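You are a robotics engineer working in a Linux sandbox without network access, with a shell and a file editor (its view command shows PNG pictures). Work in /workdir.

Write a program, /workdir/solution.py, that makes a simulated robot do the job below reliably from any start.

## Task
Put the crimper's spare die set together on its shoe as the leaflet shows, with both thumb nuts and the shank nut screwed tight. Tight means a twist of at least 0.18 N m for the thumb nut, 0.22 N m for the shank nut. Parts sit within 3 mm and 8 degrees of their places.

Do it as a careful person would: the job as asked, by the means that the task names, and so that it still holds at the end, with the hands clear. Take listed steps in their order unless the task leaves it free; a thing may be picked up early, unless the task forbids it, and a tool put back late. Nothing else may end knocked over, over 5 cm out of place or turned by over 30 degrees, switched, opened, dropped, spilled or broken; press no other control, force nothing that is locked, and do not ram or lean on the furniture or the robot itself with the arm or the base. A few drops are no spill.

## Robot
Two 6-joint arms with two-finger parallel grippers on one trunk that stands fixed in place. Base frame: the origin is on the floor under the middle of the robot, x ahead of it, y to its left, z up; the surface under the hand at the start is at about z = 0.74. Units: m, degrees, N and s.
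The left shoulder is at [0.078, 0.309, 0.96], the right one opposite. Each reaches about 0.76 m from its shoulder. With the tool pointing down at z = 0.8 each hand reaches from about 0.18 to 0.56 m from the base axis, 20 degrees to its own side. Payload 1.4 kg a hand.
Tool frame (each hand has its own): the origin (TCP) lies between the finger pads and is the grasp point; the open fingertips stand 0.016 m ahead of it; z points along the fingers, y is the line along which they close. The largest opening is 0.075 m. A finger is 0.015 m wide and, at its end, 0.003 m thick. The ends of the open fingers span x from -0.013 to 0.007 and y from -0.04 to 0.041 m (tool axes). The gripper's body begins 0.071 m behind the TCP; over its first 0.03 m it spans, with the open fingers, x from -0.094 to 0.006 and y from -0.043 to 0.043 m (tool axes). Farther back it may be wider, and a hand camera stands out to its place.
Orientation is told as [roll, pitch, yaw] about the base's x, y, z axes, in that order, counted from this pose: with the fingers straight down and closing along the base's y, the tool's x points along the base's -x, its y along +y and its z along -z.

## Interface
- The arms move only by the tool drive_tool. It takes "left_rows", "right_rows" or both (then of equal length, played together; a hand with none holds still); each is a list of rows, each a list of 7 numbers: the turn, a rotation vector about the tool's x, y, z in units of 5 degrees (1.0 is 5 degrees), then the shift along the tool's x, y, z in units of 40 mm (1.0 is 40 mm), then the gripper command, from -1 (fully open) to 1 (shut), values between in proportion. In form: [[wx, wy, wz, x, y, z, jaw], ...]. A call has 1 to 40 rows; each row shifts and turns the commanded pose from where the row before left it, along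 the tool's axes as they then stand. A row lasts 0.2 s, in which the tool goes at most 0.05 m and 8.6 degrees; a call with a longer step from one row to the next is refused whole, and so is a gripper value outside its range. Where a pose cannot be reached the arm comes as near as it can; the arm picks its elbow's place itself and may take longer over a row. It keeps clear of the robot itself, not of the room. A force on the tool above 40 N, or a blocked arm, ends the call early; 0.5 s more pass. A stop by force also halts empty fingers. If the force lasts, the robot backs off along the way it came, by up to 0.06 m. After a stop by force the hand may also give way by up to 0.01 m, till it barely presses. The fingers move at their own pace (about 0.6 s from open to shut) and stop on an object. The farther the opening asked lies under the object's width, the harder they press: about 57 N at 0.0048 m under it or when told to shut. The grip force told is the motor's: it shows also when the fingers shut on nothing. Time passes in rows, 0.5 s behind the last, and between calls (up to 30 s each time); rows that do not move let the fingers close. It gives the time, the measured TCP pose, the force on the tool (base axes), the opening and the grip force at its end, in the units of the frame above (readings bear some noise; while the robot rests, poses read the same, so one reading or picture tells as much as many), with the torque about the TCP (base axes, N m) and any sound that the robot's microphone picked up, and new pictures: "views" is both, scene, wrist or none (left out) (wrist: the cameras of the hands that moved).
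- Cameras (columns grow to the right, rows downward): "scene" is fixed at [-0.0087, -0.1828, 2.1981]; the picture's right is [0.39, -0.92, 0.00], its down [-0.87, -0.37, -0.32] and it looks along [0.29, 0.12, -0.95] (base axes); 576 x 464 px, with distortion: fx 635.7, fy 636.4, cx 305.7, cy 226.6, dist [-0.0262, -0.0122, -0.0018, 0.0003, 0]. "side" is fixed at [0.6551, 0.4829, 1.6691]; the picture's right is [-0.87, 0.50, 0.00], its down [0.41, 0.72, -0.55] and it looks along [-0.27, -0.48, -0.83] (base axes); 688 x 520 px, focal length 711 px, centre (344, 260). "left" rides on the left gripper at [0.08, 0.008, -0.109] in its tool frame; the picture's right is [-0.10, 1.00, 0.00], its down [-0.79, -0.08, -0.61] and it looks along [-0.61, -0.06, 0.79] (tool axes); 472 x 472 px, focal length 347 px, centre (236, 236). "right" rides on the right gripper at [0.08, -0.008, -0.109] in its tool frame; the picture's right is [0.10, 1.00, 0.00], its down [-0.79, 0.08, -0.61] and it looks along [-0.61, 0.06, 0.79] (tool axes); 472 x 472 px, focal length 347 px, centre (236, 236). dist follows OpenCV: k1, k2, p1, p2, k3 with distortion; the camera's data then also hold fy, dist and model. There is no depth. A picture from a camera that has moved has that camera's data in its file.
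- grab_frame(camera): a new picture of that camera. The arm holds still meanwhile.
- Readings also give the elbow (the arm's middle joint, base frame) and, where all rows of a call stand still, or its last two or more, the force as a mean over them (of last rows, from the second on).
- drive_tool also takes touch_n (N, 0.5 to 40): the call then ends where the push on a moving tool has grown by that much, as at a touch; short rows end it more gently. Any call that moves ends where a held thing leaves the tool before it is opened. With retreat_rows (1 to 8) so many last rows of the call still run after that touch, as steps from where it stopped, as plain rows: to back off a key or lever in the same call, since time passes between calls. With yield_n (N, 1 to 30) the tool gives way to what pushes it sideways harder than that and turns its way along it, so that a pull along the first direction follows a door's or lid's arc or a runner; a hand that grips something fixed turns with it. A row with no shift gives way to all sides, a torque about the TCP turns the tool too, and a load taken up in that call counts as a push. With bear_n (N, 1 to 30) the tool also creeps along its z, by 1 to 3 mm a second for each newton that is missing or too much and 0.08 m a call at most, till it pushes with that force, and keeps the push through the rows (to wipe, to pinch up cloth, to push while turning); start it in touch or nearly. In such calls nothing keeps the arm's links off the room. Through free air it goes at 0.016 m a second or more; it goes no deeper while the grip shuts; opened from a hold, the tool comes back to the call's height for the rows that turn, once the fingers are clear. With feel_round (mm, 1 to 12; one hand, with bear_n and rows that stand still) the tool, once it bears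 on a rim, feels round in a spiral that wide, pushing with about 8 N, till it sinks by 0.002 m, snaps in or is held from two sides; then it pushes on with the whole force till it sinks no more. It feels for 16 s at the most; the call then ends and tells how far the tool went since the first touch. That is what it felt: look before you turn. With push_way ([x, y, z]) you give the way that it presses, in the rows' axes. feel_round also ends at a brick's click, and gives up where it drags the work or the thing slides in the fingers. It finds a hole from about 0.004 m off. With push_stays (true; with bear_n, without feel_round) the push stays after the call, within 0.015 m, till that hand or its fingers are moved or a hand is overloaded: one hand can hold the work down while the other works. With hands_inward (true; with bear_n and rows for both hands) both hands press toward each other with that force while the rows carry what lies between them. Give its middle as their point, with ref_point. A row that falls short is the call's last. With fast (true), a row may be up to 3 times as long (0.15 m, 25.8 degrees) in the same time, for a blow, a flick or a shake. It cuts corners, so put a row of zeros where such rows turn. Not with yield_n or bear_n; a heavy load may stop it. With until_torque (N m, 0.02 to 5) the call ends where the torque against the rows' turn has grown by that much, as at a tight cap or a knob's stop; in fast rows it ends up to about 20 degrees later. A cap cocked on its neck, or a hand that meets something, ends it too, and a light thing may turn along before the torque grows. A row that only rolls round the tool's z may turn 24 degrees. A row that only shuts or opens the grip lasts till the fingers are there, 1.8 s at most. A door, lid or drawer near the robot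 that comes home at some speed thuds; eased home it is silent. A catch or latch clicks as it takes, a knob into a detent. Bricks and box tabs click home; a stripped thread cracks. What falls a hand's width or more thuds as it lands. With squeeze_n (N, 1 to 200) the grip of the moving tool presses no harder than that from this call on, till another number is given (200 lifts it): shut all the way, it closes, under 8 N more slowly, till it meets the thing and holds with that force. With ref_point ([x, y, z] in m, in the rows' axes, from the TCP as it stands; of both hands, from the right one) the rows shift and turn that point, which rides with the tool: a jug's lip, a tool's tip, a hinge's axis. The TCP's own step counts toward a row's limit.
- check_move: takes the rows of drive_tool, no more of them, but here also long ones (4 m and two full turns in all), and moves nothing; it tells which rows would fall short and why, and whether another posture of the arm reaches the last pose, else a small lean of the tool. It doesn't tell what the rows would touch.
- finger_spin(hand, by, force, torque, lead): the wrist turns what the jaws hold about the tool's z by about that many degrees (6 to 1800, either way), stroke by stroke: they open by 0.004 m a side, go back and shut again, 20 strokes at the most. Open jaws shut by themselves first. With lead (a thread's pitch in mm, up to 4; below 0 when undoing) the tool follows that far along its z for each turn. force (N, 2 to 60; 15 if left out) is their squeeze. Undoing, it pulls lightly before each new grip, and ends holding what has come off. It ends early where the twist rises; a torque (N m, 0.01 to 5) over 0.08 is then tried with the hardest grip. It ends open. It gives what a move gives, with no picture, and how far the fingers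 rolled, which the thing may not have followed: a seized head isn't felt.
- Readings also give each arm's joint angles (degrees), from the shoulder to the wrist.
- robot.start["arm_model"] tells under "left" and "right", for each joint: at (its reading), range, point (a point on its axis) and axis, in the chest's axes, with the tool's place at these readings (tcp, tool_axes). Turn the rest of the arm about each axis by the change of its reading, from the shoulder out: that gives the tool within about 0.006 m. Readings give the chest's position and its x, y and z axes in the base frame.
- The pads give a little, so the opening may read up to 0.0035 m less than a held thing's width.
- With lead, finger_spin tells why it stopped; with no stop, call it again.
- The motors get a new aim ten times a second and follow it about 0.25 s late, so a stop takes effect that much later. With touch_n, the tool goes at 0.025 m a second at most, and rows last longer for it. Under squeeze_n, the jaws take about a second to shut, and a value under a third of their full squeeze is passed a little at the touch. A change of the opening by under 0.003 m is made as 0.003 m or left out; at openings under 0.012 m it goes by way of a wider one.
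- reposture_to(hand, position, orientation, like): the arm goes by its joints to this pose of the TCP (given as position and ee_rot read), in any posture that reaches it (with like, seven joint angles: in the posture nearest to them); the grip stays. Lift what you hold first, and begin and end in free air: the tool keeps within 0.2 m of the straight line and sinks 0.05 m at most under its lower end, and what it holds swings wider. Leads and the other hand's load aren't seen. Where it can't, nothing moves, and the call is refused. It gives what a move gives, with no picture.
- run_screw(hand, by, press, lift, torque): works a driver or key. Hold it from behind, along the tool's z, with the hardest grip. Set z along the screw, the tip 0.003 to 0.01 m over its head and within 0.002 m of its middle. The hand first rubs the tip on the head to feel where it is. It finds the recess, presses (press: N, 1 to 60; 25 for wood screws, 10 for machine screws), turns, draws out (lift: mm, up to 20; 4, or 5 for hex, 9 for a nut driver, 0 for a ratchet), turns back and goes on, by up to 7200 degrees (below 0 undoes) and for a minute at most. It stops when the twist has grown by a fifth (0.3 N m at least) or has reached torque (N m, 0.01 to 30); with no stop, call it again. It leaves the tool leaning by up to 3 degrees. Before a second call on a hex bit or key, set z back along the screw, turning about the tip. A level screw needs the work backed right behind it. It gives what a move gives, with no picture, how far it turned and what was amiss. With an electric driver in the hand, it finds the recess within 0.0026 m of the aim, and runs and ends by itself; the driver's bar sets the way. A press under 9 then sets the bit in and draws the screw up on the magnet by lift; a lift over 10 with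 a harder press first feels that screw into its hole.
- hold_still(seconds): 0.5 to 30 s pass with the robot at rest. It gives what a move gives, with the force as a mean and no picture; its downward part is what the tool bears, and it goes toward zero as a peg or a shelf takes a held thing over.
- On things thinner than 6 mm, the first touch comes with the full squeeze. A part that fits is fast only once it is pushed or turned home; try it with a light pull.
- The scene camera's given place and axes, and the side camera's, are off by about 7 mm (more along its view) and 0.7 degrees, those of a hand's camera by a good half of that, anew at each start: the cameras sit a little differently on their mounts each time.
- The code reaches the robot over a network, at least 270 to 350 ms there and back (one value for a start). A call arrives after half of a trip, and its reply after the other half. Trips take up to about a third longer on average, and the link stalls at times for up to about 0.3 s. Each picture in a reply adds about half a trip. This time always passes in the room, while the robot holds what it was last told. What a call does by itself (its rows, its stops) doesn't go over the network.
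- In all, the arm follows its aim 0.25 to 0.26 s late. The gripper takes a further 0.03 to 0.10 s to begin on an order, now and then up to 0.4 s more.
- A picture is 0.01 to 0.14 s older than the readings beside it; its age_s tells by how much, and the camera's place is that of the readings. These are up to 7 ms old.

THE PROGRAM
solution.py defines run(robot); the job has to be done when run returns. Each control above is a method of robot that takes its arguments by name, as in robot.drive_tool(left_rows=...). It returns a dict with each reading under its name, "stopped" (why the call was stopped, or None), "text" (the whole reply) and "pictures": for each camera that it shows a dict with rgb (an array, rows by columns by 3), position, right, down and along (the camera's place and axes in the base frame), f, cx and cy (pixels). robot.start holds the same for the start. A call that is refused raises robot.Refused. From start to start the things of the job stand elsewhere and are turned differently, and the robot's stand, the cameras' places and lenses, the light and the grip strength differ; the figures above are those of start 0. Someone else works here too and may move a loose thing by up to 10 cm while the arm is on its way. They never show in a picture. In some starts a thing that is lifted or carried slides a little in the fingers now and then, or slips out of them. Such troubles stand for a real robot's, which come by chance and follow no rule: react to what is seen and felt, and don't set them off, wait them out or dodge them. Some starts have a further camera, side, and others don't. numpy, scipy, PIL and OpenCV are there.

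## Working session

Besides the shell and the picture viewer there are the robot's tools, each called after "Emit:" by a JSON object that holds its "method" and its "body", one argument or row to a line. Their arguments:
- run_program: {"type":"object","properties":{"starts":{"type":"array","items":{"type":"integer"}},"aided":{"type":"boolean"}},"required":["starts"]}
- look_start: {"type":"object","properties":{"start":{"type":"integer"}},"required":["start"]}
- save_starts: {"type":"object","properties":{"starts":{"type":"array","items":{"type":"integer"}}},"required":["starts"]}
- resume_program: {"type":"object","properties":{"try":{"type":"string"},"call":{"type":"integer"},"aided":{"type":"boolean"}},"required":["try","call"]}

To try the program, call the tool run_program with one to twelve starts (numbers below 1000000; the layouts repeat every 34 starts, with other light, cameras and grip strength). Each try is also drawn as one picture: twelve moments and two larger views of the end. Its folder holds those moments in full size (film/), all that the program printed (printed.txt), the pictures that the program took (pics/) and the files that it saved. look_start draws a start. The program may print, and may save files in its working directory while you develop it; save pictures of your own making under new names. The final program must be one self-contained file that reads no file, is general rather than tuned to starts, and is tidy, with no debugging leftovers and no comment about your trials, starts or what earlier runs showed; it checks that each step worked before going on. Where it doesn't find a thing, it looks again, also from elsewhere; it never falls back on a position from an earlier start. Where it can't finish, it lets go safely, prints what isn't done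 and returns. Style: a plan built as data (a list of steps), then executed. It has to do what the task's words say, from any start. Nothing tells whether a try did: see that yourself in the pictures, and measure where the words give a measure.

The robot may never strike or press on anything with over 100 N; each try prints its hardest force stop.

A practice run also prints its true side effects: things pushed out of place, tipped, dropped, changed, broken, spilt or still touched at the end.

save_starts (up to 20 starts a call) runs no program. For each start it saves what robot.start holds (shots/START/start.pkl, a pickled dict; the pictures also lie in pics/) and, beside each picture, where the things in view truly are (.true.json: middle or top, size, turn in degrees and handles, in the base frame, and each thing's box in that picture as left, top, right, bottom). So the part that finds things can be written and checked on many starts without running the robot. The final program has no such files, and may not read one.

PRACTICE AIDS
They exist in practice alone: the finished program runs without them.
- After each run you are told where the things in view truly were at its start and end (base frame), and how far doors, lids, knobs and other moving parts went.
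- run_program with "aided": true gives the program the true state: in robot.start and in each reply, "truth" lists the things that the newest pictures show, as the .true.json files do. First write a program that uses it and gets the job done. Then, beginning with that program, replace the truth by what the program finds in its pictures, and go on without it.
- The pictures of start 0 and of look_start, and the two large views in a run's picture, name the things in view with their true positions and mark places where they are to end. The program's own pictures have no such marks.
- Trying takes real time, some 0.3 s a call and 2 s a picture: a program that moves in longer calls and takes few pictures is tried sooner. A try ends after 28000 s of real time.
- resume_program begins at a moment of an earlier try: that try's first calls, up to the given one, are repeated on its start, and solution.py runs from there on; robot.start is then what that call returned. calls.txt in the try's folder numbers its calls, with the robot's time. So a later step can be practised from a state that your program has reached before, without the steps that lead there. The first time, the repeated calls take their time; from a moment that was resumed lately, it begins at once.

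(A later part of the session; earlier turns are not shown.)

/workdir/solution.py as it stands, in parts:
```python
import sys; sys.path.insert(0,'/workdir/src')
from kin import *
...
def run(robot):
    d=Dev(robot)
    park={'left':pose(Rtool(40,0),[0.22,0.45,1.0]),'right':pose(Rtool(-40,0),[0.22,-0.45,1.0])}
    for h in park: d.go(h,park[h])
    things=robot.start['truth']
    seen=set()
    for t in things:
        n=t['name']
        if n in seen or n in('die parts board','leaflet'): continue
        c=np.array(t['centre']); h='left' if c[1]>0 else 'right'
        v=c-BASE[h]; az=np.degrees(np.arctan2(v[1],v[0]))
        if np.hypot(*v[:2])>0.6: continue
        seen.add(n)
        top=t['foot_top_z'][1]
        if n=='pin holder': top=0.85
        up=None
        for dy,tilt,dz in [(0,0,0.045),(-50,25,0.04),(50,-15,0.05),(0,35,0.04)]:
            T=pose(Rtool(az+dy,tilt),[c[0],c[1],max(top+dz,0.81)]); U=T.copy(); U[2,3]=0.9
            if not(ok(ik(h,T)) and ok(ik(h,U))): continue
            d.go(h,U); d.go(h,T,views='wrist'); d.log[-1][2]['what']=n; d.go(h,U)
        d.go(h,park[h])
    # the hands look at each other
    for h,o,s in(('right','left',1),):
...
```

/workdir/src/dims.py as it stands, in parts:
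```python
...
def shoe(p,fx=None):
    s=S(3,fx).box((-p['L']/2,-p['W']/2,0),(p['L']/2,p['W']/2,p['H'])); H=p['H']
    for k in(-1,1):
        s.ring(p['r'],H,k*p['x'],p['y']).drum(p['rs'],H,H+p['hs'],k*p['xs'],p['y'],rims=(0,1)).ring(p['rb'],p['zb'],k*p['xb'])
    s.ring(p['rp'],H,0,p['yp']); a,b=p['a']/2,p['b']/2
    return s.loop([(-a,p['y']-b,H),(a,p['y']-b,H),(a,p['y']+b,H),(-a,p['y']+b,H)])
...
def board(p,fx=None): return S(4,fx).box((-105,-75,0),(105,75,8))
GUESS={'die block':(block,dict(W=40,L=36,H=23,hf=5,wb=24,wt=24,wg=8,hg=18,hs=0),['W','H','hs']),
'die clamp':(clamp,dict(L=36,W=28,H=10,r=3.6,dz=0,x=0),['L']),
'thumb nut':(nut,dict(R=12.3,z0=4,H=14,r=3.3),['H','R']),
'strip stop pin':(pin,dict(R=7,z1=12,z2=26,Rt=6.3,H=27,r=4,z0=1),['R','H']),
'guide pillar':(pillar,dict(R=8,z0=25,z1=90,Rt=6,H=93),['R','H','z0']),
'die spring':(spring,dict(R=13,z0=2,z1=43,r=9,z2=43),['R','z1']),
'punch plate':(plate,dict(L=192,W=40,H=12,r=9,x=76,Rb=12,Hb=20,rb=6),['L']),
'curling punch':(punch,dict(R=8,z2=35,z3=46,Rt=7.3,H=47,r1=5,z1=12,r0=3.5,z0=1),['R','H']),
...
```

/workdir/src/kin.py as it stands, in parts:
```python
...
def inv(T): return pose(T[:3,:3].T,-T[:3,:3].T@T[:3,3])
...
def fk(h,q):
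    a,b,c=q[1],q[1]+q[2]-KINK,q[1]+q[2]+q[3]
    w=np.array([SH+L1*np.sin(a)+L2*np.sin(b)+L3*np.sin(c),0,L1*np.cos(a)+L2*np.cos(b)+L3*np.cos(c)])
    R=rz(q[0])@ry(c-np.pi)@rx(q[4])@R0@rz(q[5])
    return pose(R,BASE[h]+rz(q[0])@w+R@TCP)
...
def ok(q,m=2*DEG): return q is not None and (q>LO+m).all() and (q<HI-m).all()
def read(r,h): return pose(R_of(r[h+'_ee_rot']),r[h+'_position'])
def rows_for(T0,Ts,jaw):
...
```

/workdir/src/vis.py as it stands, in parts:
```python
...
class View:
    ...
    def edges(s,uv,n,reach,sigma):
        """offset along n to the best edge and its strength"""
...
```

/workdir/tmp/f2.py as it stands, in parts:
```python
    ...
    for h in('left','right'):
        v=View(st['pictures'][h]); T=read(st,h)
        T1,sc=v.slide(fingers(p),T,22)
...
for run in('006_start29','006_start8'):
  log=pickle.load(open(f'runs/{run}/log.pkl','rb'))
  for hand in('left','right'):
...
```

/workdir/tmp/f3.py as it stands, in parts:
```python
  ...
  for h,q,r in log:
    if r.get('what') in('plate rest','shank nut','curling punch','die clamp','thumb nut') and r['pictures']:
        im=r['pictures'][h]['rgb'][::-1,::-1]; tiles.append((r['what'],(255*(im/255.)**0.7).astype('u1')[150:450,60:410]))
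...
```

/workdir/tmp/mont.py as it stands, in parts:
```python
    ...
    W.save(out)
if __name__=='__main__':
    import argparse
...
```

View /workdir/tmp/a.png

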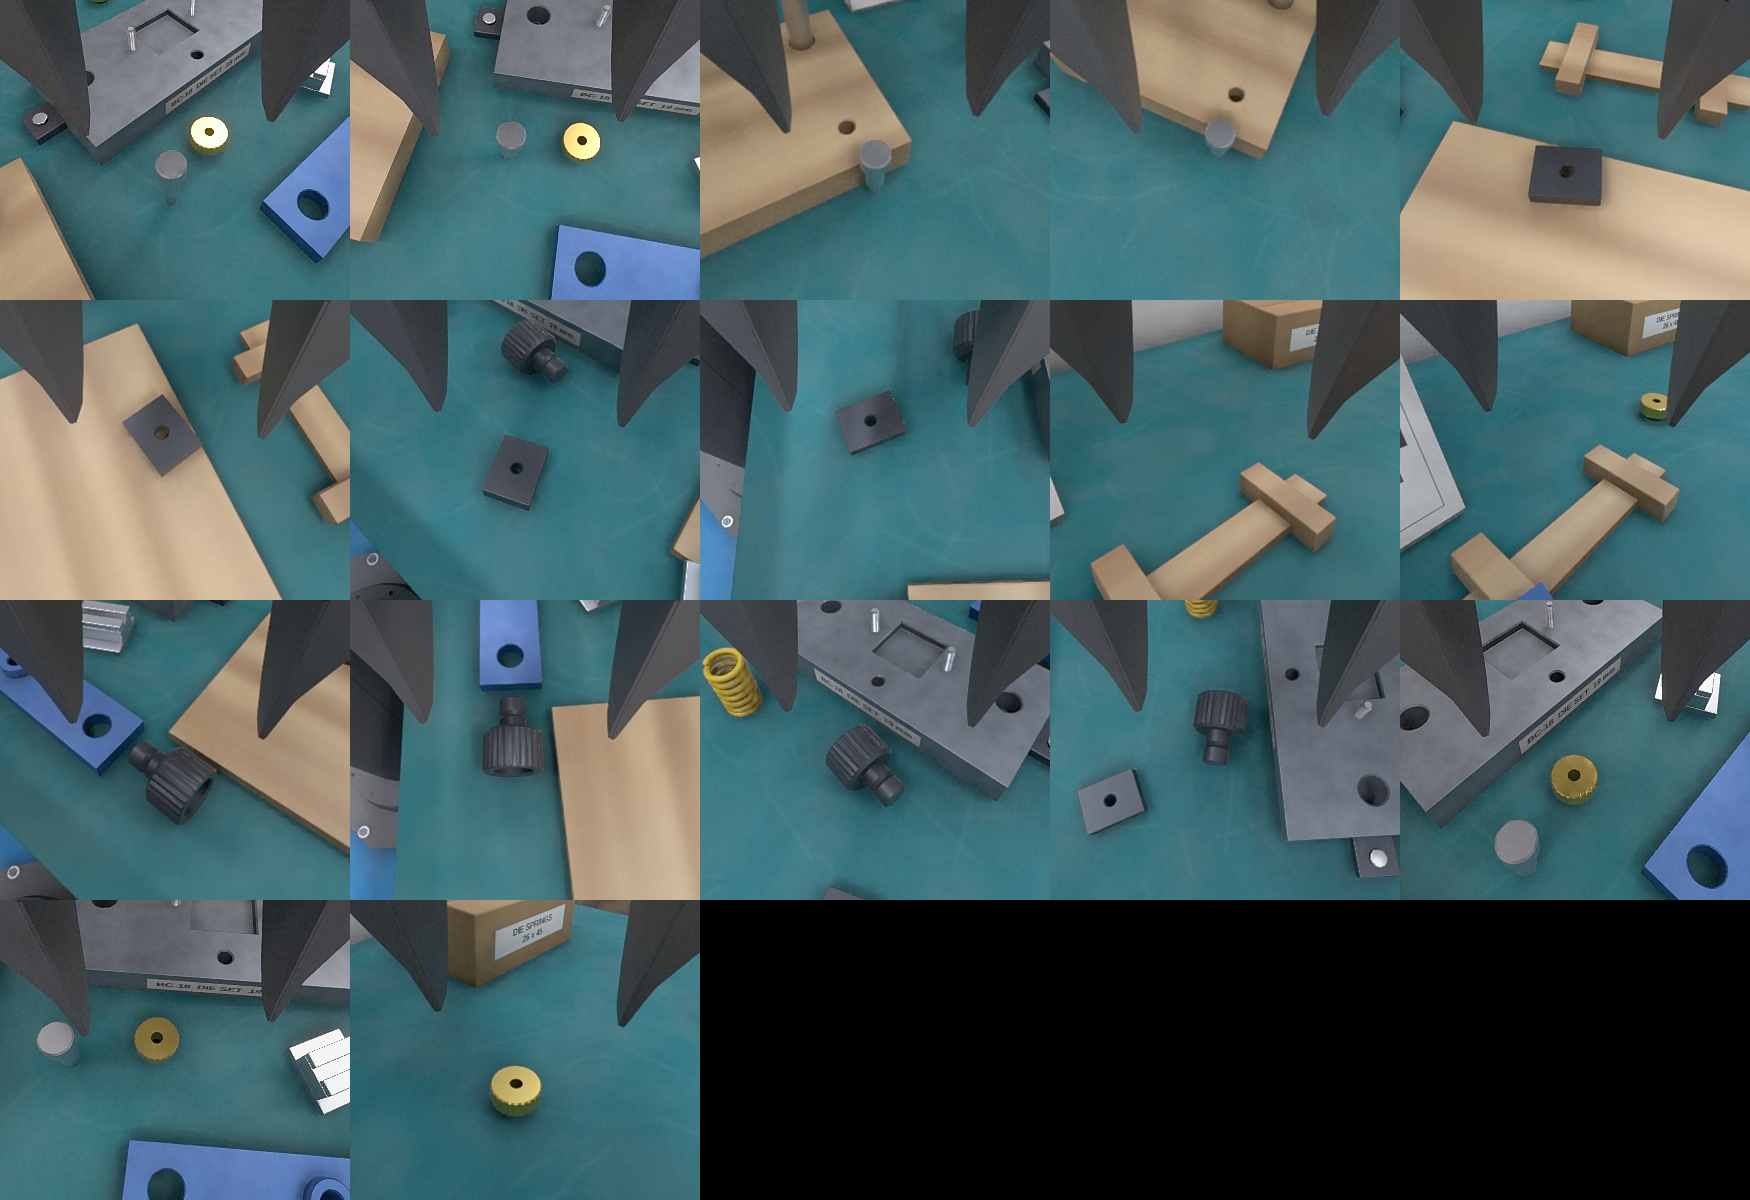

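```bash
mkdir -p /workdir/parts && cd /workdir/parts && cat > 10_geometry.py <<'E'
"""Put the crimper's die set together on its shoe.

The hand cameras measure every part by fitting its edges.  One Kalman filter holds those
measurements together with the errors of the arms' readings.  A planner picks hands and grips
(setting a part down in between where it has to be turned over or passed on), and each step of
PLAN is checked in a picture before the next begins.
"""
import heapq
import itertools
from dataclasses import dataclass, field

import cv2
import numpy as np
from scipy.spatial import ConvexHull
from scipy.spatial.transform import Rotation

MM = 0.001
DEG = np.pi / 180
TABLE = 0.74
X, Y, Z = np.eye(3)


class Trouble(Exception):
    """Something did not go as meant; the step may be tried anew."""


# ------------------------------------------------------------------ geometry

def rotation(vector):
    return cv2.Rodrigues(np.asarray(vector, float))[0]


def pose(R=np.eye(3), p=(0, 0, 0)):
    T = np.eye(4)
    T[:3, :3], T[:3, 3] = R, p
    return T


def turned(axis, degrees):
    return pose(rotation(axis * degrees * DEG))


def shifted(x=0.0, y=0.0, z=0.0):
    return pose(p=(x, y, z))


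def invert(T):
    return pose(T[:3, :3].T, -T[:3, :3].T @ T[:3, 3])


def apply(T, points):
    return points @ T[:3, :3].T + T[:3, 3]


def nudge(T, step):
    """T shifted by step[:3] and turned about its own origin by step[3:]."""
    return pose(rotation(step[3:]) @ T[:3, :3], T[:3, 3] + step[:3])


def gap(A, B):
    """The step that nudges B onto A."""
    return np.r_[A[:3, 3] - B[:3, 3], Rotation.from_matrix(A[:3, :3] @ B[:3, :3].T).as_rotvec()]


def skew(v):
    return np.array([[0, -v[2], v[1]], [v[2], 0, -v[0]], [-v[1], v[0], 0]])


def length(v):
    return float(np.linalg.norm(v))


def spread(mm, degrees):
    """Covariance of a pose from its standard deviations."""
    return np.diag(np.r_[np.broadcast_to(mm, 3) * MM, np.broadcast_to(degrees, 3) * DEG] ** 2)


def twice(R):
    """R acting on both halves of a step."""
    return np.kron(np.eye(2), R)


# ------------------------------------------------------------------ kinematics

FINGERS_DOWN = np.diag([-1.0, 1.0, -1.0])
ARM_BASE = {"left": np.array([0.06, 0.3, 0.96]), "right": np.array([0.06, -0.3, 0.96])}
SHOULDER, UPPER_ARM, FOREARM, WRIST_LINK, ELBOW_KINK = 0.02, 0.264, 0.25224, 0.074, 13.761 * DEG
WRIST_TO_TOOL = np.array([0.0442, 0.0, 0.1663])
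JOINT_LOW = np.array([-100, -40, 15, -88, -88, -118]) * DEG
JOINT_HIGH = np.array([100, 118, 152, 88, 88, 118]) * DEG


def tool_axes(heading, tilt):
    """The tool facing along heading, with its fingers swung forward by tilt (degrees)."""
    return rotation(Z * heading * DEG) @ rotation(-Y * tilt * DEG) @ FINGERS_DOWN


def chain(side, q):
    """The tool's pose, and a point on and the direction of each joint's axis."""
    swing = rotation(Z * q[0])
    slopes = np.cumsum([q[1], q[2] - ELBOW_KINK, q[3] + ELBOW_KINK])
    links = np.c_[np.sin(slopes), np.zeros(3), np.cos(slopes)] * [[UPPER_ARM], [FOREARM], [WRIST_LINK]]
    points = ARM_BASE[side] + np.cumsum([np.zeros(3), X * SHOULDER, *links, np.zeros(3)], axis=0) @ swing.T
    wrist = swing @ rotation(Y * (slopes[2] - np.pi))
    R = wrist @ rotation(X * q[4]) @ FINGERS_DOWN @ rotation(Z * q[5])
    axes = np.array([Z, swing[:, 1], swing[:, 1], swing[:, 1], wrist[:, 0], R[:, 2]])
    return pose(R, points[5] + R @ WRIST_TO_TOOL), points, axes


def forward(side, q):
    return chain(side, q)[0]


def inverse(side, T):
    """Joint angles that put the tool at T, or None if it is too far."""
    wrist = T[:3, 3] - T[:3, :3] @ WRIST_TO_TOOL - ARM_BASE[side]
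    swing = np.arctan2(wrist[1], wrist[0])
    R = rotation(-Z * swing) @ T[:3, :3]
    lean = np.arcsin(np.clip(R[1, 2], -1, 1))
    slope = np.pi + np.arctan2(-R[0, 2], -R[2, 2])
    out = np.hypot(wrist[0], wrist[1]) - SHOULDER - WRIST_LINK * np.sin(slope)
    up = wrist[2] - WRIST_LINK * np.cos(slope)
    cosine = (out ** 2 + up ** 2 - UPPER_ARM ** 2 - FOREARM ** 2) / (2 * UPPER_ARM * FOREARM)
    if abs(cosine) > 1:
        return None
    bend = np.arccos(cosine)
    shoulder = np.arctan2(out, up) - np.arctan2(FOREARM * np.sin(bend), UPPER_ARM + FOREARM * cosine)
    elbow = bend + ELBOW_KINK
    return np.array([swing, shoulder, elbow, slope - shoulder - elbow, lean, np.arctan2(-R[1, 0], R[1, 1])])
E
cat > 20_shapes.py <<'E'


# ------------------------------------------------------------------ shapes

class Solid:
    """A convex body."""

    def __init__(self, corners):
        self.corners = np.array(corners, float) * MM
        self.planes = np.unique(ConvexHull(self.corners).equations.round(7), axis=0)

    def crossed(self, eye, points, grown):
        """Which sight lines from eye to points pass through the body."""
        room = grown - self.planes[:, :3] @ eye - self.planes[:, 3]
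        rate = (points - eye) @ self.planes[:, :3].T + 1e-12
        reach = room / rate
        enters = np.where(rate < 0, reach, 0).max(axis=1)
        leaves = np.where(rate > 0, reach, 1).min(axis=1)
        return enters < np.minimum(leaves, 1)


class Shape:
    """Edges to look for in pictures, and solids that hide things and are in the way.  Built in mm."""

    def __init__(self, spacing):
        self.spacing = spacing
        self.edges, self.flanks, self.solids = [], [], []
        self.samples = np.zeros((0, 7))

    def _edge(self, points, tangents):
        number = np.full(len(points), len(self.edges))
        self.edges.append(points)
        self.samples = np.vstack([self.samples, np.c_[points * MM, tangents, number]])
        return self

    def line(self, *corners):
        for a, b in zip(np.array(corners[:-1], float), np.array(corners[1:], float)):
            count = max(2, round(length(b - a) / self.spacing))
            self._edge(a + np.outer((np.arange(count) + 0.5) / count, b - a),
                       np.tile((b - a) / length(b - a), (count, 1)))
        return self

    def loop(self, corners):
        return self.line(*corners, corners[0])

    def ring(self, radius, z, x=0, y=0):
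        angles = np.linspace(0, 2 * np.pi, max(14, int(2 * np.pi * radius / min(self.spacing, 2))), endpoint=False)
        cos, sin = np.cos(angles), np.sin(angles)
        return self._edge(np.c_[x + radius * cos, y + radius * sin, 0 * cos + z], np.c_[-sin, cos, 0 * cos])

    def solid(self, corners):
        self.solids.append(Solid(corners))
        return self

    def block(self, xs, ys, zs):
        return self.solid(list(itertools.product(xs, ys, zs)))

    def box(self, xs, ys, zs):
        corners = [(xs[0], ys[0]), (xs[1], ys[0]), (xs[1], ys[1]), (xs[0], ys[1])]
        for z in zs:
            self.loop([(x, y, z) for x, y in corners])
        for x, y in corners:
            self.line((x, y, zs[0]), (x, y, zs[1]))
        return self.block(xs, ys, zs)

    def rod(self, radius, zs, x=0, y=0):
        angles = np.linspace(0, 2 * np.pi, 24, endpoint=False)
        return self.solid([(x + radius * np.cos(a), y + radius * np.sin(a), z) for a in angles for z in zs])

    def drum(self, radius, zs, rims=(), x=0, y=0):
        for z in rims:
            self.ring(radius, z, x, y)
        heights = np.arange(zs[0] + 0.5, zs[1], min(self.spacing, 2))
        self.flanks.append((np.array([x, y]) * MM, radius * MM, heights * MM))
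        return self.rod(radius, zs, x, y)

    @property
    def corners(self):
        return np.vstack([solid.corners for solid in self.solids])

    def hides(self, eye, points, grown):
        hidden = np.zeros(len(points), bool)
        for solid in self.solids:
            hidden |= solid.crossed(eye, points, grown)
        return hidden

    def outline(self, eye):
        """Rows of point, tangent and edge number, for the edges that show from eye."""
        rows = [self.samples]
        for centre, radius, heights in self.flanks:
            towards = eye[:2] - centre
            half = np.arccos(min(1.0, radius / length(towards)))
            for sign in (-1, 1):
                angle = np.arctan2(towards[1], towards[0]) + sign * half
                x, y = centre + radius * np.array([np.cos(angle), np.sin(angle)])
                rows.append([(x, y, z, 0, 0, 1, len(self.edges) + len(rows)) for z in heights])
        rows = np.vstack(rows)
        return rows[~self.hides(eye, rows[:, :3], -0.12 * MM)]


def shoe_shape():
    shape = Shape(3).box((-100, 100), (-46, 46), (0, SHOE_TOP)).ring(4.3, SHOE_TOP, 0, PIN_LINE)
    shape.loop([(x, DIE_LINE + y, SHOE_TOP) for x, y in ((-20.65, -18.65), (20.65, -18.65),
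                                                         (20.65, 18.65), (-20.65, 18.65))])
    for sign in (-1, 1):
        shape.ring(8.6, SHOE_TOP, sign * PILLAR_OFFSET, DIE_LINE)
        shape.drum(2.5, (SHOE_TOP, SHOE_TOP + 20), (SHOE_TOP + 20,), sign * STUD_OFFSET, DIE_LINE)
        shape.block((sign * 100, sign * 122), (-11, 11), (0, 11))
    return shape


def block_shape():
    half = [(20, 0), (20, 5.3), (12, 5.3), (12, 23), (3.7, 23), (3.7, 18)]
    profile = half + [(-x, z) for x, z in half[::-1]]
    shape = Shape(1.8).block((-20, 20), (-18, 18), (0, 5.3)).block((-12, 12), (-18, 18), (0, 18))
    for sign in (-1, 1):
        shape.loop([(x, sign * 18, z) for x, z in profile]).block((sign * 3.7, sign * 12), (-18, 18), (0, 23))
    for x, z in profile:
        shape.line((x, -18, z), (x, 18, z))
    return shape


def plate_shape():
    shape = Shape(3).box((-96, 96), (-20, 20), (0, 12)).drum(10.2, (12, 20), (20,)).ring(6, 20)
    return shape.ring(8.8, 12, -PILLAR_OFFSET).ring(8.8, 12, PILLAR_OFFSET)


def rest_shape():
    shape = Shape(3).box((-70, 70), (-12, 12), (0, 6))
    return shape.box((-52, -36), (-28, 28), (0, 14)).box((36, 52), (-28, 28), (0, 14))


def leaflet_shape():
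    face = [(-210, 0, 2), (210, 0, 2), (210, 130, 265), (-210, 130, 265)]
    return Shape(6).loop(face).solid(face + [(x, y, 0) for x in (-210, 210) for y in (0, 193)])


def fingers_shape(width):
    """The fingers in the tool's frame at this opening, as the hand's camera sees them."""
    shape = Shape(2.5).block((-94, 9), (-90, 90), (-100, -55))
    for sign in (-1, 1):
        face = width / MM / 2 + 0.7
        inner = [(x, sign * face, z) for x, z in ((-9.5, 12.3), (-16.8, 6), (-28.5, -12), (-41, -32))]
        outer = [(7, sign * (face + y), z) for y, z in ((1.8, 13.3), (5.8, -10), (14.3, -32))]
        root = [(7, sign * face, -58), (7, sign * (face + 32), -58), (-70, sign * face, -58)]
        shape.line(*inner).line((7, sign * face, 13.3), *outer)
        shape.solid(inner[:3] + outer[:2] + [(7, sign * face, 13.3), (7, sign * face, -12)])
        shape.solid(inner[2:] + outer[1:] + [(7, sign * face, -10)] + root)
    return shape


SHOE_TOP, DIE_LINE, PIN_LINE, STUD_OFFSET, PILLAR_OFFSET = 24, 5.3, -31.7, 31, 76
SHAPES = {
    "shoe": shoe_shape(),
    "leaflet": leaflet_shape(),
    "holder": Shape(4).box((-75, 75), (-65, 65), (0, 28)),
    "board": Shape(4).box((-105, 105), (-75, 75), (0, 8)),
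    "rest": rest_shape(),
    "die block": block_shape(),
    "clamp": Shape(1.5).box((-18, 18), (-14, 14), (0, 9.8)).ring(3.5, 9.8).ring(3.5, 0),
    "thumb nut": Shape(1.5).drum(12.3, (4.5, 14), (4.5, 14)).ring(3.26, 14).rod(6, (0, 4.5)),
    "stop pin": Shape(1).drum(7, (13, 26), (13,)).ring(6.2, 27).drum(3.9, (0, 13), (0.5,)),
    "pillar": Shape(2).drum(8, (2.5, 90.5), (90.5,)).ring(6, 93).rod(6, (0, 93)),
    "spring": Shape(1.5).drum(13, (2.5, 43), (2.5, 43)).ring(9.2, 43),
    "punch plate": plate_shape(),
    "punch": Shape(1.2).drum(8, (37, 46.2), (37,)).ring(7.2, 47).drum(5, (12, 37)).drum(3, (0, 12), (0.5,)),
    "shank nut": Shape(1.5).drum(17, (0.5, 22.8), (0.5, 22.8)).drum(7.9, (22.8, 42.8), (42.8,)).ring(12.8, 0.5),
}
E
cat > 30_pictures.py <<'E'


# ------------------------------------------------------------------ pictures

@dataclass
class Match:
    """A shape fitted to a picture: its pose before the camera and what the edges tell about it."""
    T: np.ndarray
    information: np.ndarray = field(default_factory=lambda: np.zeros((6, 6)))
    pull: np.ndarray = field(default_factory=lambda: np.zeros(6))
    support: float = 0.0
    count: int = 0


class Picture:
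    """One picture.  All poses here are in its camera's frame."""

    EDGE_NOISE, EDGE_BIAS = 0.7, 0.3

    def __init__(self, shot):
        self.rgb = shot["rgb"]
        self.image = cv2.GaussianBlur(self.rgb.astype(np.float32), (0, 0), 0.6)
        self.focal = np.array([shot["f"], shot.get("fy", shot["f"])])
        self.centre = np.array([shot["cx"], shot["cy"]]) - 0.5
        self.distortion = np.array(shot.get("dist", np.zeros(5)), float)
        self.free = np.ones(self.rgb.shape[:2], bool)
        self._edge_maps = None

    def _distorted(self, flat):
        k1, k2, p1, p2, k3 = self.distortion
        x, y = flat[..., 0], flat[..., 1]
        r = np.minimum(x * x + y * y, 1)
        gain = 1 + r * (k1 + r * (k2 + r * k3))
        return np.stack([x * gain + 2 * p1 * x * y + p2 * (r + 2 * x * x),
                         y * gain + 2 * p2 * x * y + p1 * (r + 2 * y * y)], axis=-1)

    def project(self, points):
        flat = points[..., :2] / np.maximum(points[..., 2:], 0.005)
        return (self._distorted(flat) if self.distortion.any() else flat) * self.focal + self.centre

    def ray(self, pixel):
        flat = (np.asarray(pixel) - self.centre) / self.focal
        return np.r_[2 * flat - self._distorted(flat), 1]

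    def shows(self, pixels, border=3):
        rows, columns = self.free.shape
        u, v = np.round(pixels).astype(int).T
        inside = (u >= border) & (u < columns - border) & (v >= border) & (v < rows - border)
        return inside & self.free[np.clip(v, 0, rows - 1), np.clip(u, 0, columns - 1)]

    def silhouette(self, shape, T, grown=0):
        mask = np.zeros(self.free.shape, np.uint8)
        for solid in shape.solids:
            corners = apply(T, solid.corners)
            if corners[:, 2].max() > 0.02:
                pixels = np.clip(self.project(corners), -4000, 4000)
                cv2.fillConvexPoly(mask, cv2.convexHull(np.round(pixels * 4).astype(np.int32)), 1, shift=2)
        if grown:
            disc = cv2.getStructuringElement(cv2.MORPH_ELLIPSE, (2 * abs(grown) + 1,) * 2)
            mask = cv2.dilate(mask, disc) if grown > 0 else cv2.erode(mask, disc)
        return mask > 0

    def _traced(self, outline, T):
        """Places, pixels and pixel normals of an outline's points, and which of them can be used."""
        points = apply(T, outline[:, :3])
        pixels = self.project(points)
        along = self.project(points + outline[:, 3:6] @ T[:3, :3].T * 1e-4) - pixels
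        size = np.linalg.norm(along, axis=1) + 1e-12
        usable = self.shows(pixels) & (points[:, 2] > 0.02) & (size * points[:, 2] > 0.25e-4 * self.focal[0])
        return points, pixels, np.c_[-along[:, 1], along[:, 0]] / size[:, None], usable

    def visible(self, shape, T, others=()):
        outline = shape.outline(invert(T)[:3, 3])
        outline = outline[self._traced(outline, T)[3]]
        for other, U in others:
            back = invert(U)
            outline = outline[~other.hides(back[:3, 3], apply(back @ T, outline[:, :3]), -0.3 * MM)]
        return outline

    def _nearest_edges(self, pixels, normals, blur):
        """Distance along each normal to the likeliest edge, and how far it can be trusted."""
        offsets = np.arange(-int(2 * blur + 2), int(2 * blur + 2) + 0.1, 0.5)
        lines = pixels[:, None] + offsets[:, None] * normals[:, None]
        along = 1.2 * np.c_[normals[:, 1], -normals[:, 0]][:, None]
        profile = sum(cv2.remap(self.image, (lines + k * along).astype(np.float32), None, cv2.INTER_CUBIC,
                                borderMode=cv2.BORDER_REPLICATE) for k in (-1, 0, 1)) / 3
        slope = np.linalg.norm(profile[:, 2:] - profile[:, :-2], axis=2)
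        before, here, after = slope[:, :-2], slope[:, 1:-1], slope[:, 2:]
        worth = ((here >= before) & (here > after)) * here / (here + 12) * np.exp(-0.5 * (offsets[2:-2] / blur) ** 2)
        best = np.arange(len(pixels)), worth.argmax(axis=1)
        a, b, c = before[best], here[best], after[best]
        fraction = np.clip(0.25 * (a - c) / np.minimum(a - 2 * b + c, -1e-6), -0.25, 0.25)
        return offsets[2:-2][best[1]] + fraction, (worth[best] > 0) * b * b / (b * b + 36)

    def fit(self, shape, expected, covariance, others=(), start=None, blurs=(3, 2, 2, 1.2, 1, 1)):
        """Pull the shape onto the picture's edges, held back by what was expected."""
        T = expected if start is None else start
        stiffness = np.linalg.inv(covariance + spread(0.01, 0.01))
        for turn, blur in enumerate(blurs):
            if turn % 3 == 0:
                outline = self.visible(shape, T, others)
                if len(outline) < 10:
                    return Match(T)
                members = outline[:, 6, None] == np.unique(outline[:, 6])
            points, pixels, normals, usable = self._traced(outline, T)
            offsets, trust = self._nearest_edges(pixels, normals, blur)
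            scaled = normals * self.focal
            push = np.c_[scaled, -(scaled * points[:, :2]).sum(axis=1) / points[:, 2]] / points[:, 2:]
            J = np.c_[push, np.cross(points - T[:3, 3], push), offsets]
            back, step = stiffness @ gap(expected, T), np.zeros(6)
            for _ in range(3):
                misses = offsets - J[:, :6] @ step
                weights = trust * usable / (1 + (misses / (0.6 * blur)) ** 2) ** 2 / self.EDGE_NOISE ** 2
                weighted = J * weights[:, None]
                shared = members.T @ weighted
                normal = J.T @ weighted - shared.T @ (shared / (weights @ members + self.EDGE_BIAS ** -2)[:, None])
                step = np.linalg.solve(normal[:6, :6] + stiffness, normal[:6, 6] + back)
            T = nudge(T, step)
        support = np.mean(trust * np.exp(-0.5 * ((offsets - J[:, :6] @ step) / 0.7) ** 2))
        return Match(T, normal[:6, :6], normal[:6, 6] - normal[:6, :6] @ step, support, len(outline))

    def edge_maps(self):
        """For eight directions, how clearly each pixel lies on an edge across that direction."""
        if self._edge_maps is None:
            gx, gy = (cv2.Sobel(self.image, -1, *order) / 8 for order in ((1, 0), (0, 1)))
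            xx, xy, yy = (gx * gx).sum(axis=2), (gx * gy).sum(axis=2), (gy * gy).sum(axis=2)
            power = xx + yy + 1e-6
            strength = np.sqrt(power) / (np.sqrt(power) + 6) * self.free
            self._edge_maps = []
            for angle in np.arange(8) * np.pi / 8:
                c, s = np.cos(angle), np.sin(angle)
                share = (c * c * xx + 2 * c * s * xy + s * s * yy) / power
                self._edge_maps.append(cv2.GaussianBlur((strength * (share ** 4 - 0.25)).astype("f4"), (0, 0), 1.3))
        return self._edge_maps

    def slide(self, shape, T, reach, others=()):
        """Slide the shape over the picture by up to reach pixels; gives the best agreement and its pose."""
        outline = self.visible(shape, T, others)
        if len(outline) < 10:
            return 0.0, T
        points, pixels, normals, _ = self._traced(outline[::1 + len(outline) // 200], T)
        directions = np.round(np.arctan2(normals[:, 1], normals[:, 0]) * 8 / np.pi).astype(int) % 8
        maps, size = self.edge_maps(), 2 * reach + 1
        total = np.zeros((size, size), np.float32)
        for (u, v), direction in zip(np.round(pixels).astype(int) - reach, directions):
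            patch = maps[direction][max(v, 0):v + size, max(u, 0):u + size]
            total[max(-v, 0):, max(-u, 0):][:patch.shape[0], :patch.shape[1]] += patch
        moved = np.array(np.unravel_index(total.argmax(), total.shape))[::-1] - reach
        old = points.mean(axis=0)
        new = old + np.r_[moved / self.focal * old[2], 0]
        return total.max() / len(pixels), pose(rotation(np.cross(old, new) / length(old) / length(new))) @ T

    def locate(self, shape, expected, covariance, others=()):
        """Fit the shape, trying it in many poses first where it is only roughly known."""
        distance = max(expected[2, 3], 0.08)
        reach = 3 * np.sqrt(np.linalg.eigvalsh(covariance[:2, :2])[-1]) * self.focal[0] / distance
        size = np.abs(shape.samples[:, :3]).max() * self.focal[0] / distance
        warp = size * (np.sqrt(np.trace(covariance[3:, 3:])) + np.sqrt(covariance[2, 2]) / distance)
        starts = [expected]
        if reach > 4 or warp > 3:
            steps = np.random.default_rng(0).multivariate_normal(np.zeros(6), covariance, int(min(40, 2 * warp)))
            steps[:, :2] = steps[:, 2:3] * expected[:2, 3] / distance
            tried = [self.slide(shape, nudge(expected, step), int(min(reach + 2, 100)), others)
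                     for step in [np.zeros(6), *steps]]
            starts += [T for _, T in sorted(tried, key=lambda entry: -entry[0])[:3]]
        matches = [self.fit(shape, expected, covariance, others, start) for start in starts]
        return max(matches, key=lambda match: match.support * match.count ** 0.5)
E
cat > 40_estimate.py <<'E'


# ------------------------------------------------------------------ the filter

STATES = 180


class Frame:
    """A pose relative to a parent, whose error is six of the filter's states."""

    size = 6

    def __init__(self):
        self.parent, self.T, self.states = None, np.eye(4), None

    def placed(self):
        """The pose in the base frame, and the twist that each state gives it."""
        above, J = self.parent.placed() if self.parent else (np.eye(4), np.zeros((6, STATES)))
        T, R = above @ self.T, above[:3, :3]
        J[:, self.states] = np.block([[R, skew(T[:3, 3]) @ R], [np.zeros((3, 3)), R]])
        return T, J

    @property
    def pose(self):
        return self.parent.pose @ self.T if self.parent else self.T

    def correct(self, step):
        self.T = nudge(self.T, step)


class Joints:
    """An arm's tool frame.  The joints' readings are off by a lasting part and by a part that drifts."""

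    size = 12
    LASTING = np.array([1.5, 1.5, 1.5, 2.5, 2.5, 2.5]) * DEG
    DRIFT = np.array([0.15, 0.25, 0.25, 0.4, 0.4, 0.4]) * DEG
    DRIFT_TRAVEL = 60 * DEG

    def __init__(self, side, reading):
        self.side, self.reading, self.errors, self.states = side, reading, np.zeros(12), None

    @property
    def error(self):
        return self.errors[:6] + self.errors[6:]

    @property
    def pose(self):
        return forward(self.side, self.reading + self.error)

    def placed(self):
        T, points, axes = chain(self.side, self.reading + self.error)
        J = np.zeros((6, STATES))
        J[:, self.states] = np.tile(np.c_[np.cross(points, axes), axes].T, 2)
        return T, J

    def correct(self, step):
        self.errors += step


class Filter:
    """A Kalman filter over the errors of all frames."""

    def __init__(self):
        self.frames, self.P = [], np.zeros((STATES, STATES))

    def add(self, frame, covariance=0.0):
        first = sum(other.size for other in self.frames)
        frame.states = slice(first, first + frame.size)
        self.P[frame.states, frame.states] = covariance
        self.frames.append(frame)
        return frame

    def attach(self, frame, parent, T, covariance):
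        """Start afresh on a frame, at T in its parent's frame."""
        frame.parent, frame.T = parent, T
        self.P[frame.states] = self.P[:, frame.states] = 0
        self.P[frame.states, frame.states] = covariance

    def loosen(self, frame, covariance):
        self.P[frame.states, frame.states] += covariance

    def moved(self, joints, reading):
        """Take a new reading of an arm; the farther it went, the less is known of its drift."""
        travel = length(reading - joints.reading)
        kept = np.exp(-travel / joints.DRIFT_TRAVEL)
        drift = slice(joints.states.start + 6, joints.states.stop)
        joints.reading = reading
        joints.errors[6:] *= kept
        self.P[drift] *= kept
        self.P[:, drift] *= kept
        self.P[drift, drift] += np.diag((1 - kept ** 2) * joints.DRIFT ** 2 + (0.02 * DEG) ** 2)

    @staticmethod
    def _relative(frame, viewer):
        (T, J), (V, K) = frame.placed(), viewer.placed()
        H = J - K
        H[:3] -= skew(T[:3, 3]) @ H[3:]
        return invert(V) @ T, twice(V[:3, :3].T) @ H

    def expect(self, frame, viewer):
        """Where frame should be as seen from viewer, and the covariance of that."""
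        T, H = self._relative(frame, viewer)
        return T, H @ self.P @ H.T

    def update(self, frame, camera, match):
        total = np.zeros(STATES)
        for _ in range(3):
            T, H = self._relative(frame, camera)
            gain = self.P @ H.T @ np.linalg.inv(np.eye(6) + match.information @ H @ self.P @ H.T)
            step = gain @ (match.pull + match.information @ (gap(match.T, T) + H @ total)) - total
            total += step
            for each in self.frames:
                each.correct(step[each.states])
        self.P -= gain @ match.information @ H @ self.P
        self.P = (self.P + self.P.T) / 2
E
cat > /workdir/build.py <<'E'
"""Joins parts/*.py into solution.py (and core.py for offline tests); an optional dev tail is appended to solution.py only."""
import glob, sys
text = ''.join(open(f).read() for f in sorted(glob.glob('/workdir/parts/*.py')))
open('/workdir/src/core.py', 'w').write(text)
for tail in sys.argv[1:]:
    text += '\n\n' + open(tail).read()
open('/workdir/solution.py', 'w').write(text)
E
cd /workdir && python build.py && cat > src/show.py <<'E'
import cv2, numpy as np
def draw(pic,items,zoom=2,box=None,flip=True,text=None,gamma=0.7):
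    im=cv2.resize(pic.rgb,None,fx=zoom,fy=zoom,interpolation=cv2.INTER_CUBIC); im=(255*(im/255.)**gamma).astype('u1'); U=[]
    for it in items:
        sh,T=it[:2]; col=it[2] if len(it)>2 else (255,0,255)
        o=pic.visible(sh,T,it[3] if len(it)>3 else ())
        if not len(o): continue
        uv=pic._traced(o,T)[1]; U.append(uv)
        for p in uv: cv2.circle(im,tuple(np.round(((p+.5)*zoom-.5)*8).astype(int).tolist()),6,col,-1,cv2.LINE_AA,3)
    if box:
        c=((U[0].min(0)+U[0].max(0))/2*zoom) if len(U) else np.array([236,236])*zoom
        im=cv2.getRectSubPix(im,(box,box),tuple((np.round(c)+.5).tolist()))
    im=np.ascontiguousarray(im[::-1,::-1] if flip else im)
    if text: cv2.putText(im,text,(3,14),0,0.5,(0,0,0),3); cv2.putText(im,text,(3,14),0,0.5,(255,255,0),1)
    return im
def sheet(tiles,path,cols):
    h=max(t.shape[0] for t in tiles); w=max(t.shape[1] for t in tiles); W=np.zeros((h*((len(tiles)+cols-1)//cols),w*min(cols,len(tiles)),3),'u1')
    for i,t in enumerate(tiles): W[i//cols*h:i//cols*h+t.shape[0],i%cols*w:i%cols*w+t.shape[1]]=t
    cv2.imwrite(path,W[...,::-1])
E
cat > tmp/e1.py <<'E'
import sys; sys.path.insert(0,'/workdir/src')
from core import *
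import kin,pickle,time
from show import *
np.set_printoptions(linewidth=220,suppress=True,precision=2)
rng=np.random.default_rng(0)
for k in range(5):
    q=rng.uniform(JOINT_LOW,JOINT_HIGH)*0.5+[0,0,.6,.3,0,0]; assert np.allclose(forward('left',q),kin.fk('left',q)); assert np.allclose(inverse('left',forward('left',q)),q),(q,inverse('left',forward('left',q)))
NAME={'die block':'die block','die clamp':'clamp','thumb nut':'thumb nut','strip stop pin':'stop pin','guide pillar':'pillar','die spring':'spring','punch plate':'punch plate','curling punch':'punch','shank nut':'shank nut','pin holder':'holder','die parts board':'board','plate rest':'rest'}
def campose(p):
    u,_,vt=np.linalg.svd(np.c_[p['right'],p['down'],p['along']]); return pose(u@vt,p['position'])
def replay(run,verbose=True,tiles=None):
    log=pickle.load(open(f'runs/{run}/log.pkl','rb')); st=log[0][2]; F=Filter(); arms={};cams={}
    for h in ARM_BASE:
        arms[h]=F.add(Joints(h,inverse(h,kin.read(st,h))),np.diag(np.r_[Joints.LASTING,Joints.DRIFT]**2))
        cams[h]=F.add(Frame()); F.attach(cams[h],arms[h],invert(kin.read(st,h))@campose(st['pictures'][h]),spread(3,0.3))
        pic=Picture(st['pictures'][h]); T,C=F.expect(arms[h],cams[h]); m=pic.locate(fingers_shape(st[h+'_width']),T,C); F.update(arms[h],cams[h],m)
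    things=[]
    for t in st['truth']:
        if t['name'] in NAME and t['tilt']==0:
            f=F.add(Frame()); f.name=NAME[t['name']]; f.shape=SHAPES[f.name]
            F.attach(f,None,shifted(*t['centre'][:2],t['foot_top_z'][0])@turned(Z,t['yaw']),spread((1,1,.3),(.1,.1,.5))); things.append(f)
    f=F.add(Frame()); f.name='shoe'; f.shape=SHAPES['shoe']; F.attach(f,None,shifted(*SHOE[int(run.split('start')[1])],TABLE)@turned(Z,-90),spread((15,15,.01),(.01,.01,2))); things.append(f)
    things.sort(key=lambda f:-len(f.shape.samples)*f.shape.spacing); E=[]
    for h,q,r in log[1:]:
        if q is None: continue
        F.moved(arms[h],inverse(h,kin.read(r,h)))
        if h not in r['pictures'] or r.get('what')=='jaw': continue
        pic=Picture(r['pictures'][h]); pic.free=~pic.silhouette(fingers_shape(r[h+'_width']),invert(cams[h].T),3)
        before=cams[h].pose; out=[]; B={f:F.expect(f,cams[h]) for f in things}
        for f in sorted(things,key=lambda f:-len(pic.visible(f.shape,B[f][0]))*f.shape.spacing):
            T,C=F.expect(f,cams[h])
            if T[2,3]>0.45 or len(pic.visible(f.shape,T))<25: continue
            others=[(o.shape,invert(cams[h].pose)@o.pose) for o in things if o is not f and length(o.pose[:3,3]-f.pose[:3,3])<0.2]
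            m=pic.locate(f.shape,T,C,others)
            d=gap(m.T,T); chi=d@np.linalg.solve(C+spread(.1,.1),d)
            out.append('%s %.2f/%.0f'%(f.name[:5],m.support,chi))
            if m.support>0.4 and chi<40: F.update(f,cams[h],m)
        e=gap(shifted(*(cams[h].pose@[0,0,0.135,1])[:3])@pose(cams[h].pose[:3,:3]),shifted(*(before@[0,0,0.135,1])[:3])@pose(before[:3,:3]))
        if out: E.append(np.r_[e[:3]*1000,e[3:]/DEG])
        if verbose: print(h[0],e[:3]*1000,e[3:]/DEG,*out)
        if tiles is not None: tiles.append(draw(pic,[(f.shape,invert(cams[h].pose)@f.pose) for f in things],1))
    print(run,'rms',np.median(np.abs(E),0),*[arms[h].errors[:6]/DEG for h in arms],things[0].name,things[0].T[:3,3]*1000)
SHOE={0:(.43,-.085),2:(.575,-.03),8:(.43,-.06),29:(.43,.0)}
if __name__=='__main__':
    t=time.time(); tiles=[]; replay(sys.argv[1],True,tiles); print(time.time()-t); sheet(tiles[:12],'tmp/a.png',4)
E
python tmp/e1.py 005_start2
```

```text
Traceback (most recent call last):
  File "/workdir/tmp/e1.py", line 8, in <module>
    q=rng.uniform(JOINT_LOW,JOINT_HIGH)*0.5+[0,0,.6,.3,0,0]; assert np.allclose(forward('left',q),kin.fk('left',q)); assert np.allclose(inverse('left',forward('left',q)),q),(q,inverse('left',forward('left',q)))
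                                                                                                                            ~~~~~~~~~~~^^^^^^^^^^^^^^^^^^^^^^^^^^^^^^^^^^^^^
AssertionError: (array([ 0.24,  0.02,  0.78, -0.44,  0.48,  0.85]), array([ 0.24,  0.02,  0.78, -0.44,  0.48, -0.85]))
```

```bash
cd /workdir && sed -i 's/np.arctan2(-R\[1, 0\], R\[1, 1\])/np.arctan2(R[1, 0], R[1, 1])/' parts/10_geometry.py && python build.py && python tmp/e1.py 005_start2
```

```text
r [-1.79  0.13  0.09] [-1.59  2.63 -4.31] board 0.84/4 die b 0.83/3 shoe 0.88/0 clamp 0.92/1 thumb 0.86/0
r [ 2.38 -3.04  3.48] [-0.34 -0.05 -0.01] board 0.92/4 shoe 0.71/1 die b 0.82/5 thumb 0.80/1 thumb 0.75/1
r [ 0.39 -2.74 -0.12] [-0.58  0.09  0.15] shoe 0.78/6 board 0.78/0 thumb 0.74/0
r [ 0.67 -3.32 -0.8 ] [-0.35  0.47 -0.23] shoe 0.82/2 punch 0.83/1 board 0.86/2 punch 0.71/2 clamp 0.92/1
r [ 0.4  -0.7   0.59] [-0.25 -0.06 -0.12] shoe 0.78/1 punch 0.84/1 clamp 0.88/0 sprin 0.79/3 punch 0.63/4
r [-1.06 -0.87 -0.4 ] [-0.17  0.5   0.1 ] die b 0.83/1 board 0.90/1 shoe 0.78/0
r [-0.87  2.15 -0.59] [ 0.19 -0.06  0.2 ] board 0.90/1 die b 0.79/5 clamp 0.91/1
r [ 2.2  -3.09  1.63] [-0.78 -0.79 -0.17] die b 0.79/10 board 0.88/0
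r [ 0.52  4.11 -1.02] [ 0.95 -0.05  0.08] board 0.95/6 die b 0.75/0 thumb 0.78/6 thumb 0.72/1
r [-0.25 -2.09 -0.29] [-0.39  0.11 -0.14] board 0.85/1 shoe 0.85/0 die b 0.76/1 punch 0.84/0 clamp 0.90/0 thumb 0.80/0
r [0.03 4.91 0.17] [0.43 0.02 0.29] punch 0.81/5 board 0.91/5 shoe 0.78/0 thumb 0.77/0 thumb 0.78/1
r [ 1.23 -4.2   2.16] [-0.59 -0.22 -0.23] board 0.66/10 die b 0.79/3 shoe 0.83/3
r [ 0.51 -0.54  0.5 ] [ 0.01 -0.04  0.08] board 0.62/1 die b 0.77/2 shoe 0.88/0
r [ 0.66 -0.38 -0.09] [-0.03 -0.07 -0.17] board 0.63/2 die b 0.80/2 shoe 0.87/0
r [-0.97 -0.61 -0.48] [-0.16  0.29 -0.03] board 0.47/8 die b 0.57/1 shoe 0.86/0
r [-0.22  2.15 -0.22] [0.42 0.06 0.24] die b 0.79/18 board 0.66/0 shoe 0.78/1
r [-0.53 -0.14 -0.08] [-0.03  0.14  0.08] die b 0.80/1 board 0.72/0 shoe 0.87/0
r [-0.01  0.28  0.27] [ 0.07 -0.02  0.03] die b 0.79/0 board 0.78/0 shoe 0.88/0
r [ 1.   -1.54  0.69] [-0.2  -0.21 -0.18] die b 0.77/25 board 0.76/1 shoe 0.83/1
r [ 0.15 -0.53  0.1 ] [-0.02  0.02 -0.06] die b 0.79/1 board 0.73/0 shoe 0.88/0
l [-1.08 -0.57  0.  ] [-5.31 -1.56 -0.6 ] sprin 0.90/7 sprin 0.91/3 stop  0.74/2 punch 0.84/6
l [-2.76 -1.87 -2.09] [0.19 0.27 0.05] shoe 0.86/2 sprin 0.86/2 clamp 0.85/6 punch 0.76/6
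l [-1.91 -1.63 -2.32] [ 0.27  0.18 -0.07] shoe 0.79/3 sprin 0.77/5 die b 0.85/2 punch 0.73/0
l [-1.18 -0.6  -1.25] [ 0.04  0.37 -0.07] shoe 0.81/1 board 0.90/1 sprin 0.80/0 punch 0.73/2 clamp 0.95/0 thumb 0.75/1
l [-1.15 -0.06 -0.93] [0.36 0.08 0.07] shoe 0.81/1 punch 0.83/2 board 0.89/0 clamp 0.87/0 die b 0.88/0
l [ 2.05 -1.85  0.76] [-0.01 -0.47 -0.31] sprin 0.85/2 shoe 0.87/2 punch 0.75/0
l [2.6  0.23 1.1 ] [-0.29 -0.6   0.09] sprin 0.84/1 sprin 0.80/2
l [-0.78  0.66 -0.25] [0.23 0.21 0.02] punch 0.80/0
l [ 0.75 -0.83 -0.88] [-0.15 -0.15 -0.09] sprin 0.88/0 sprin 0.78/0 stop  0.76/1
l [-0.13  0.94 -0.27] [-0.21  0.16  0.15] shoe 0.82/1 punch 0.89/0 sprin 0.79/0 sprin 0.80/3 punch 0.69/0 pilla 0.61/0
l [-0.58 -1.21  0.81] [-0.12  0.12 -0.27] punch 0.89/1 shoe 0.86/1 pilla 0.78/0 pilla 0.81/0 clamp 0.86/0 stop  0.70/1
l [ 0.14  0.28 -1.84] [0.41 0.   0.17] shoe 0.88/1 sprin 0.80/1 die b 0.91/1 punch 0.73/0
005_start2 rms [0.77 0.91 0.59 0.24 0.14 0.13] [ 1.82 -1.54  2.3  -1.95 -4.89  2.26] [-0.36  2.29 -3.21  3.92 -2.04  4.1 ] shoe [580.66 -30.49 740.  ]
6.493448734283447
```

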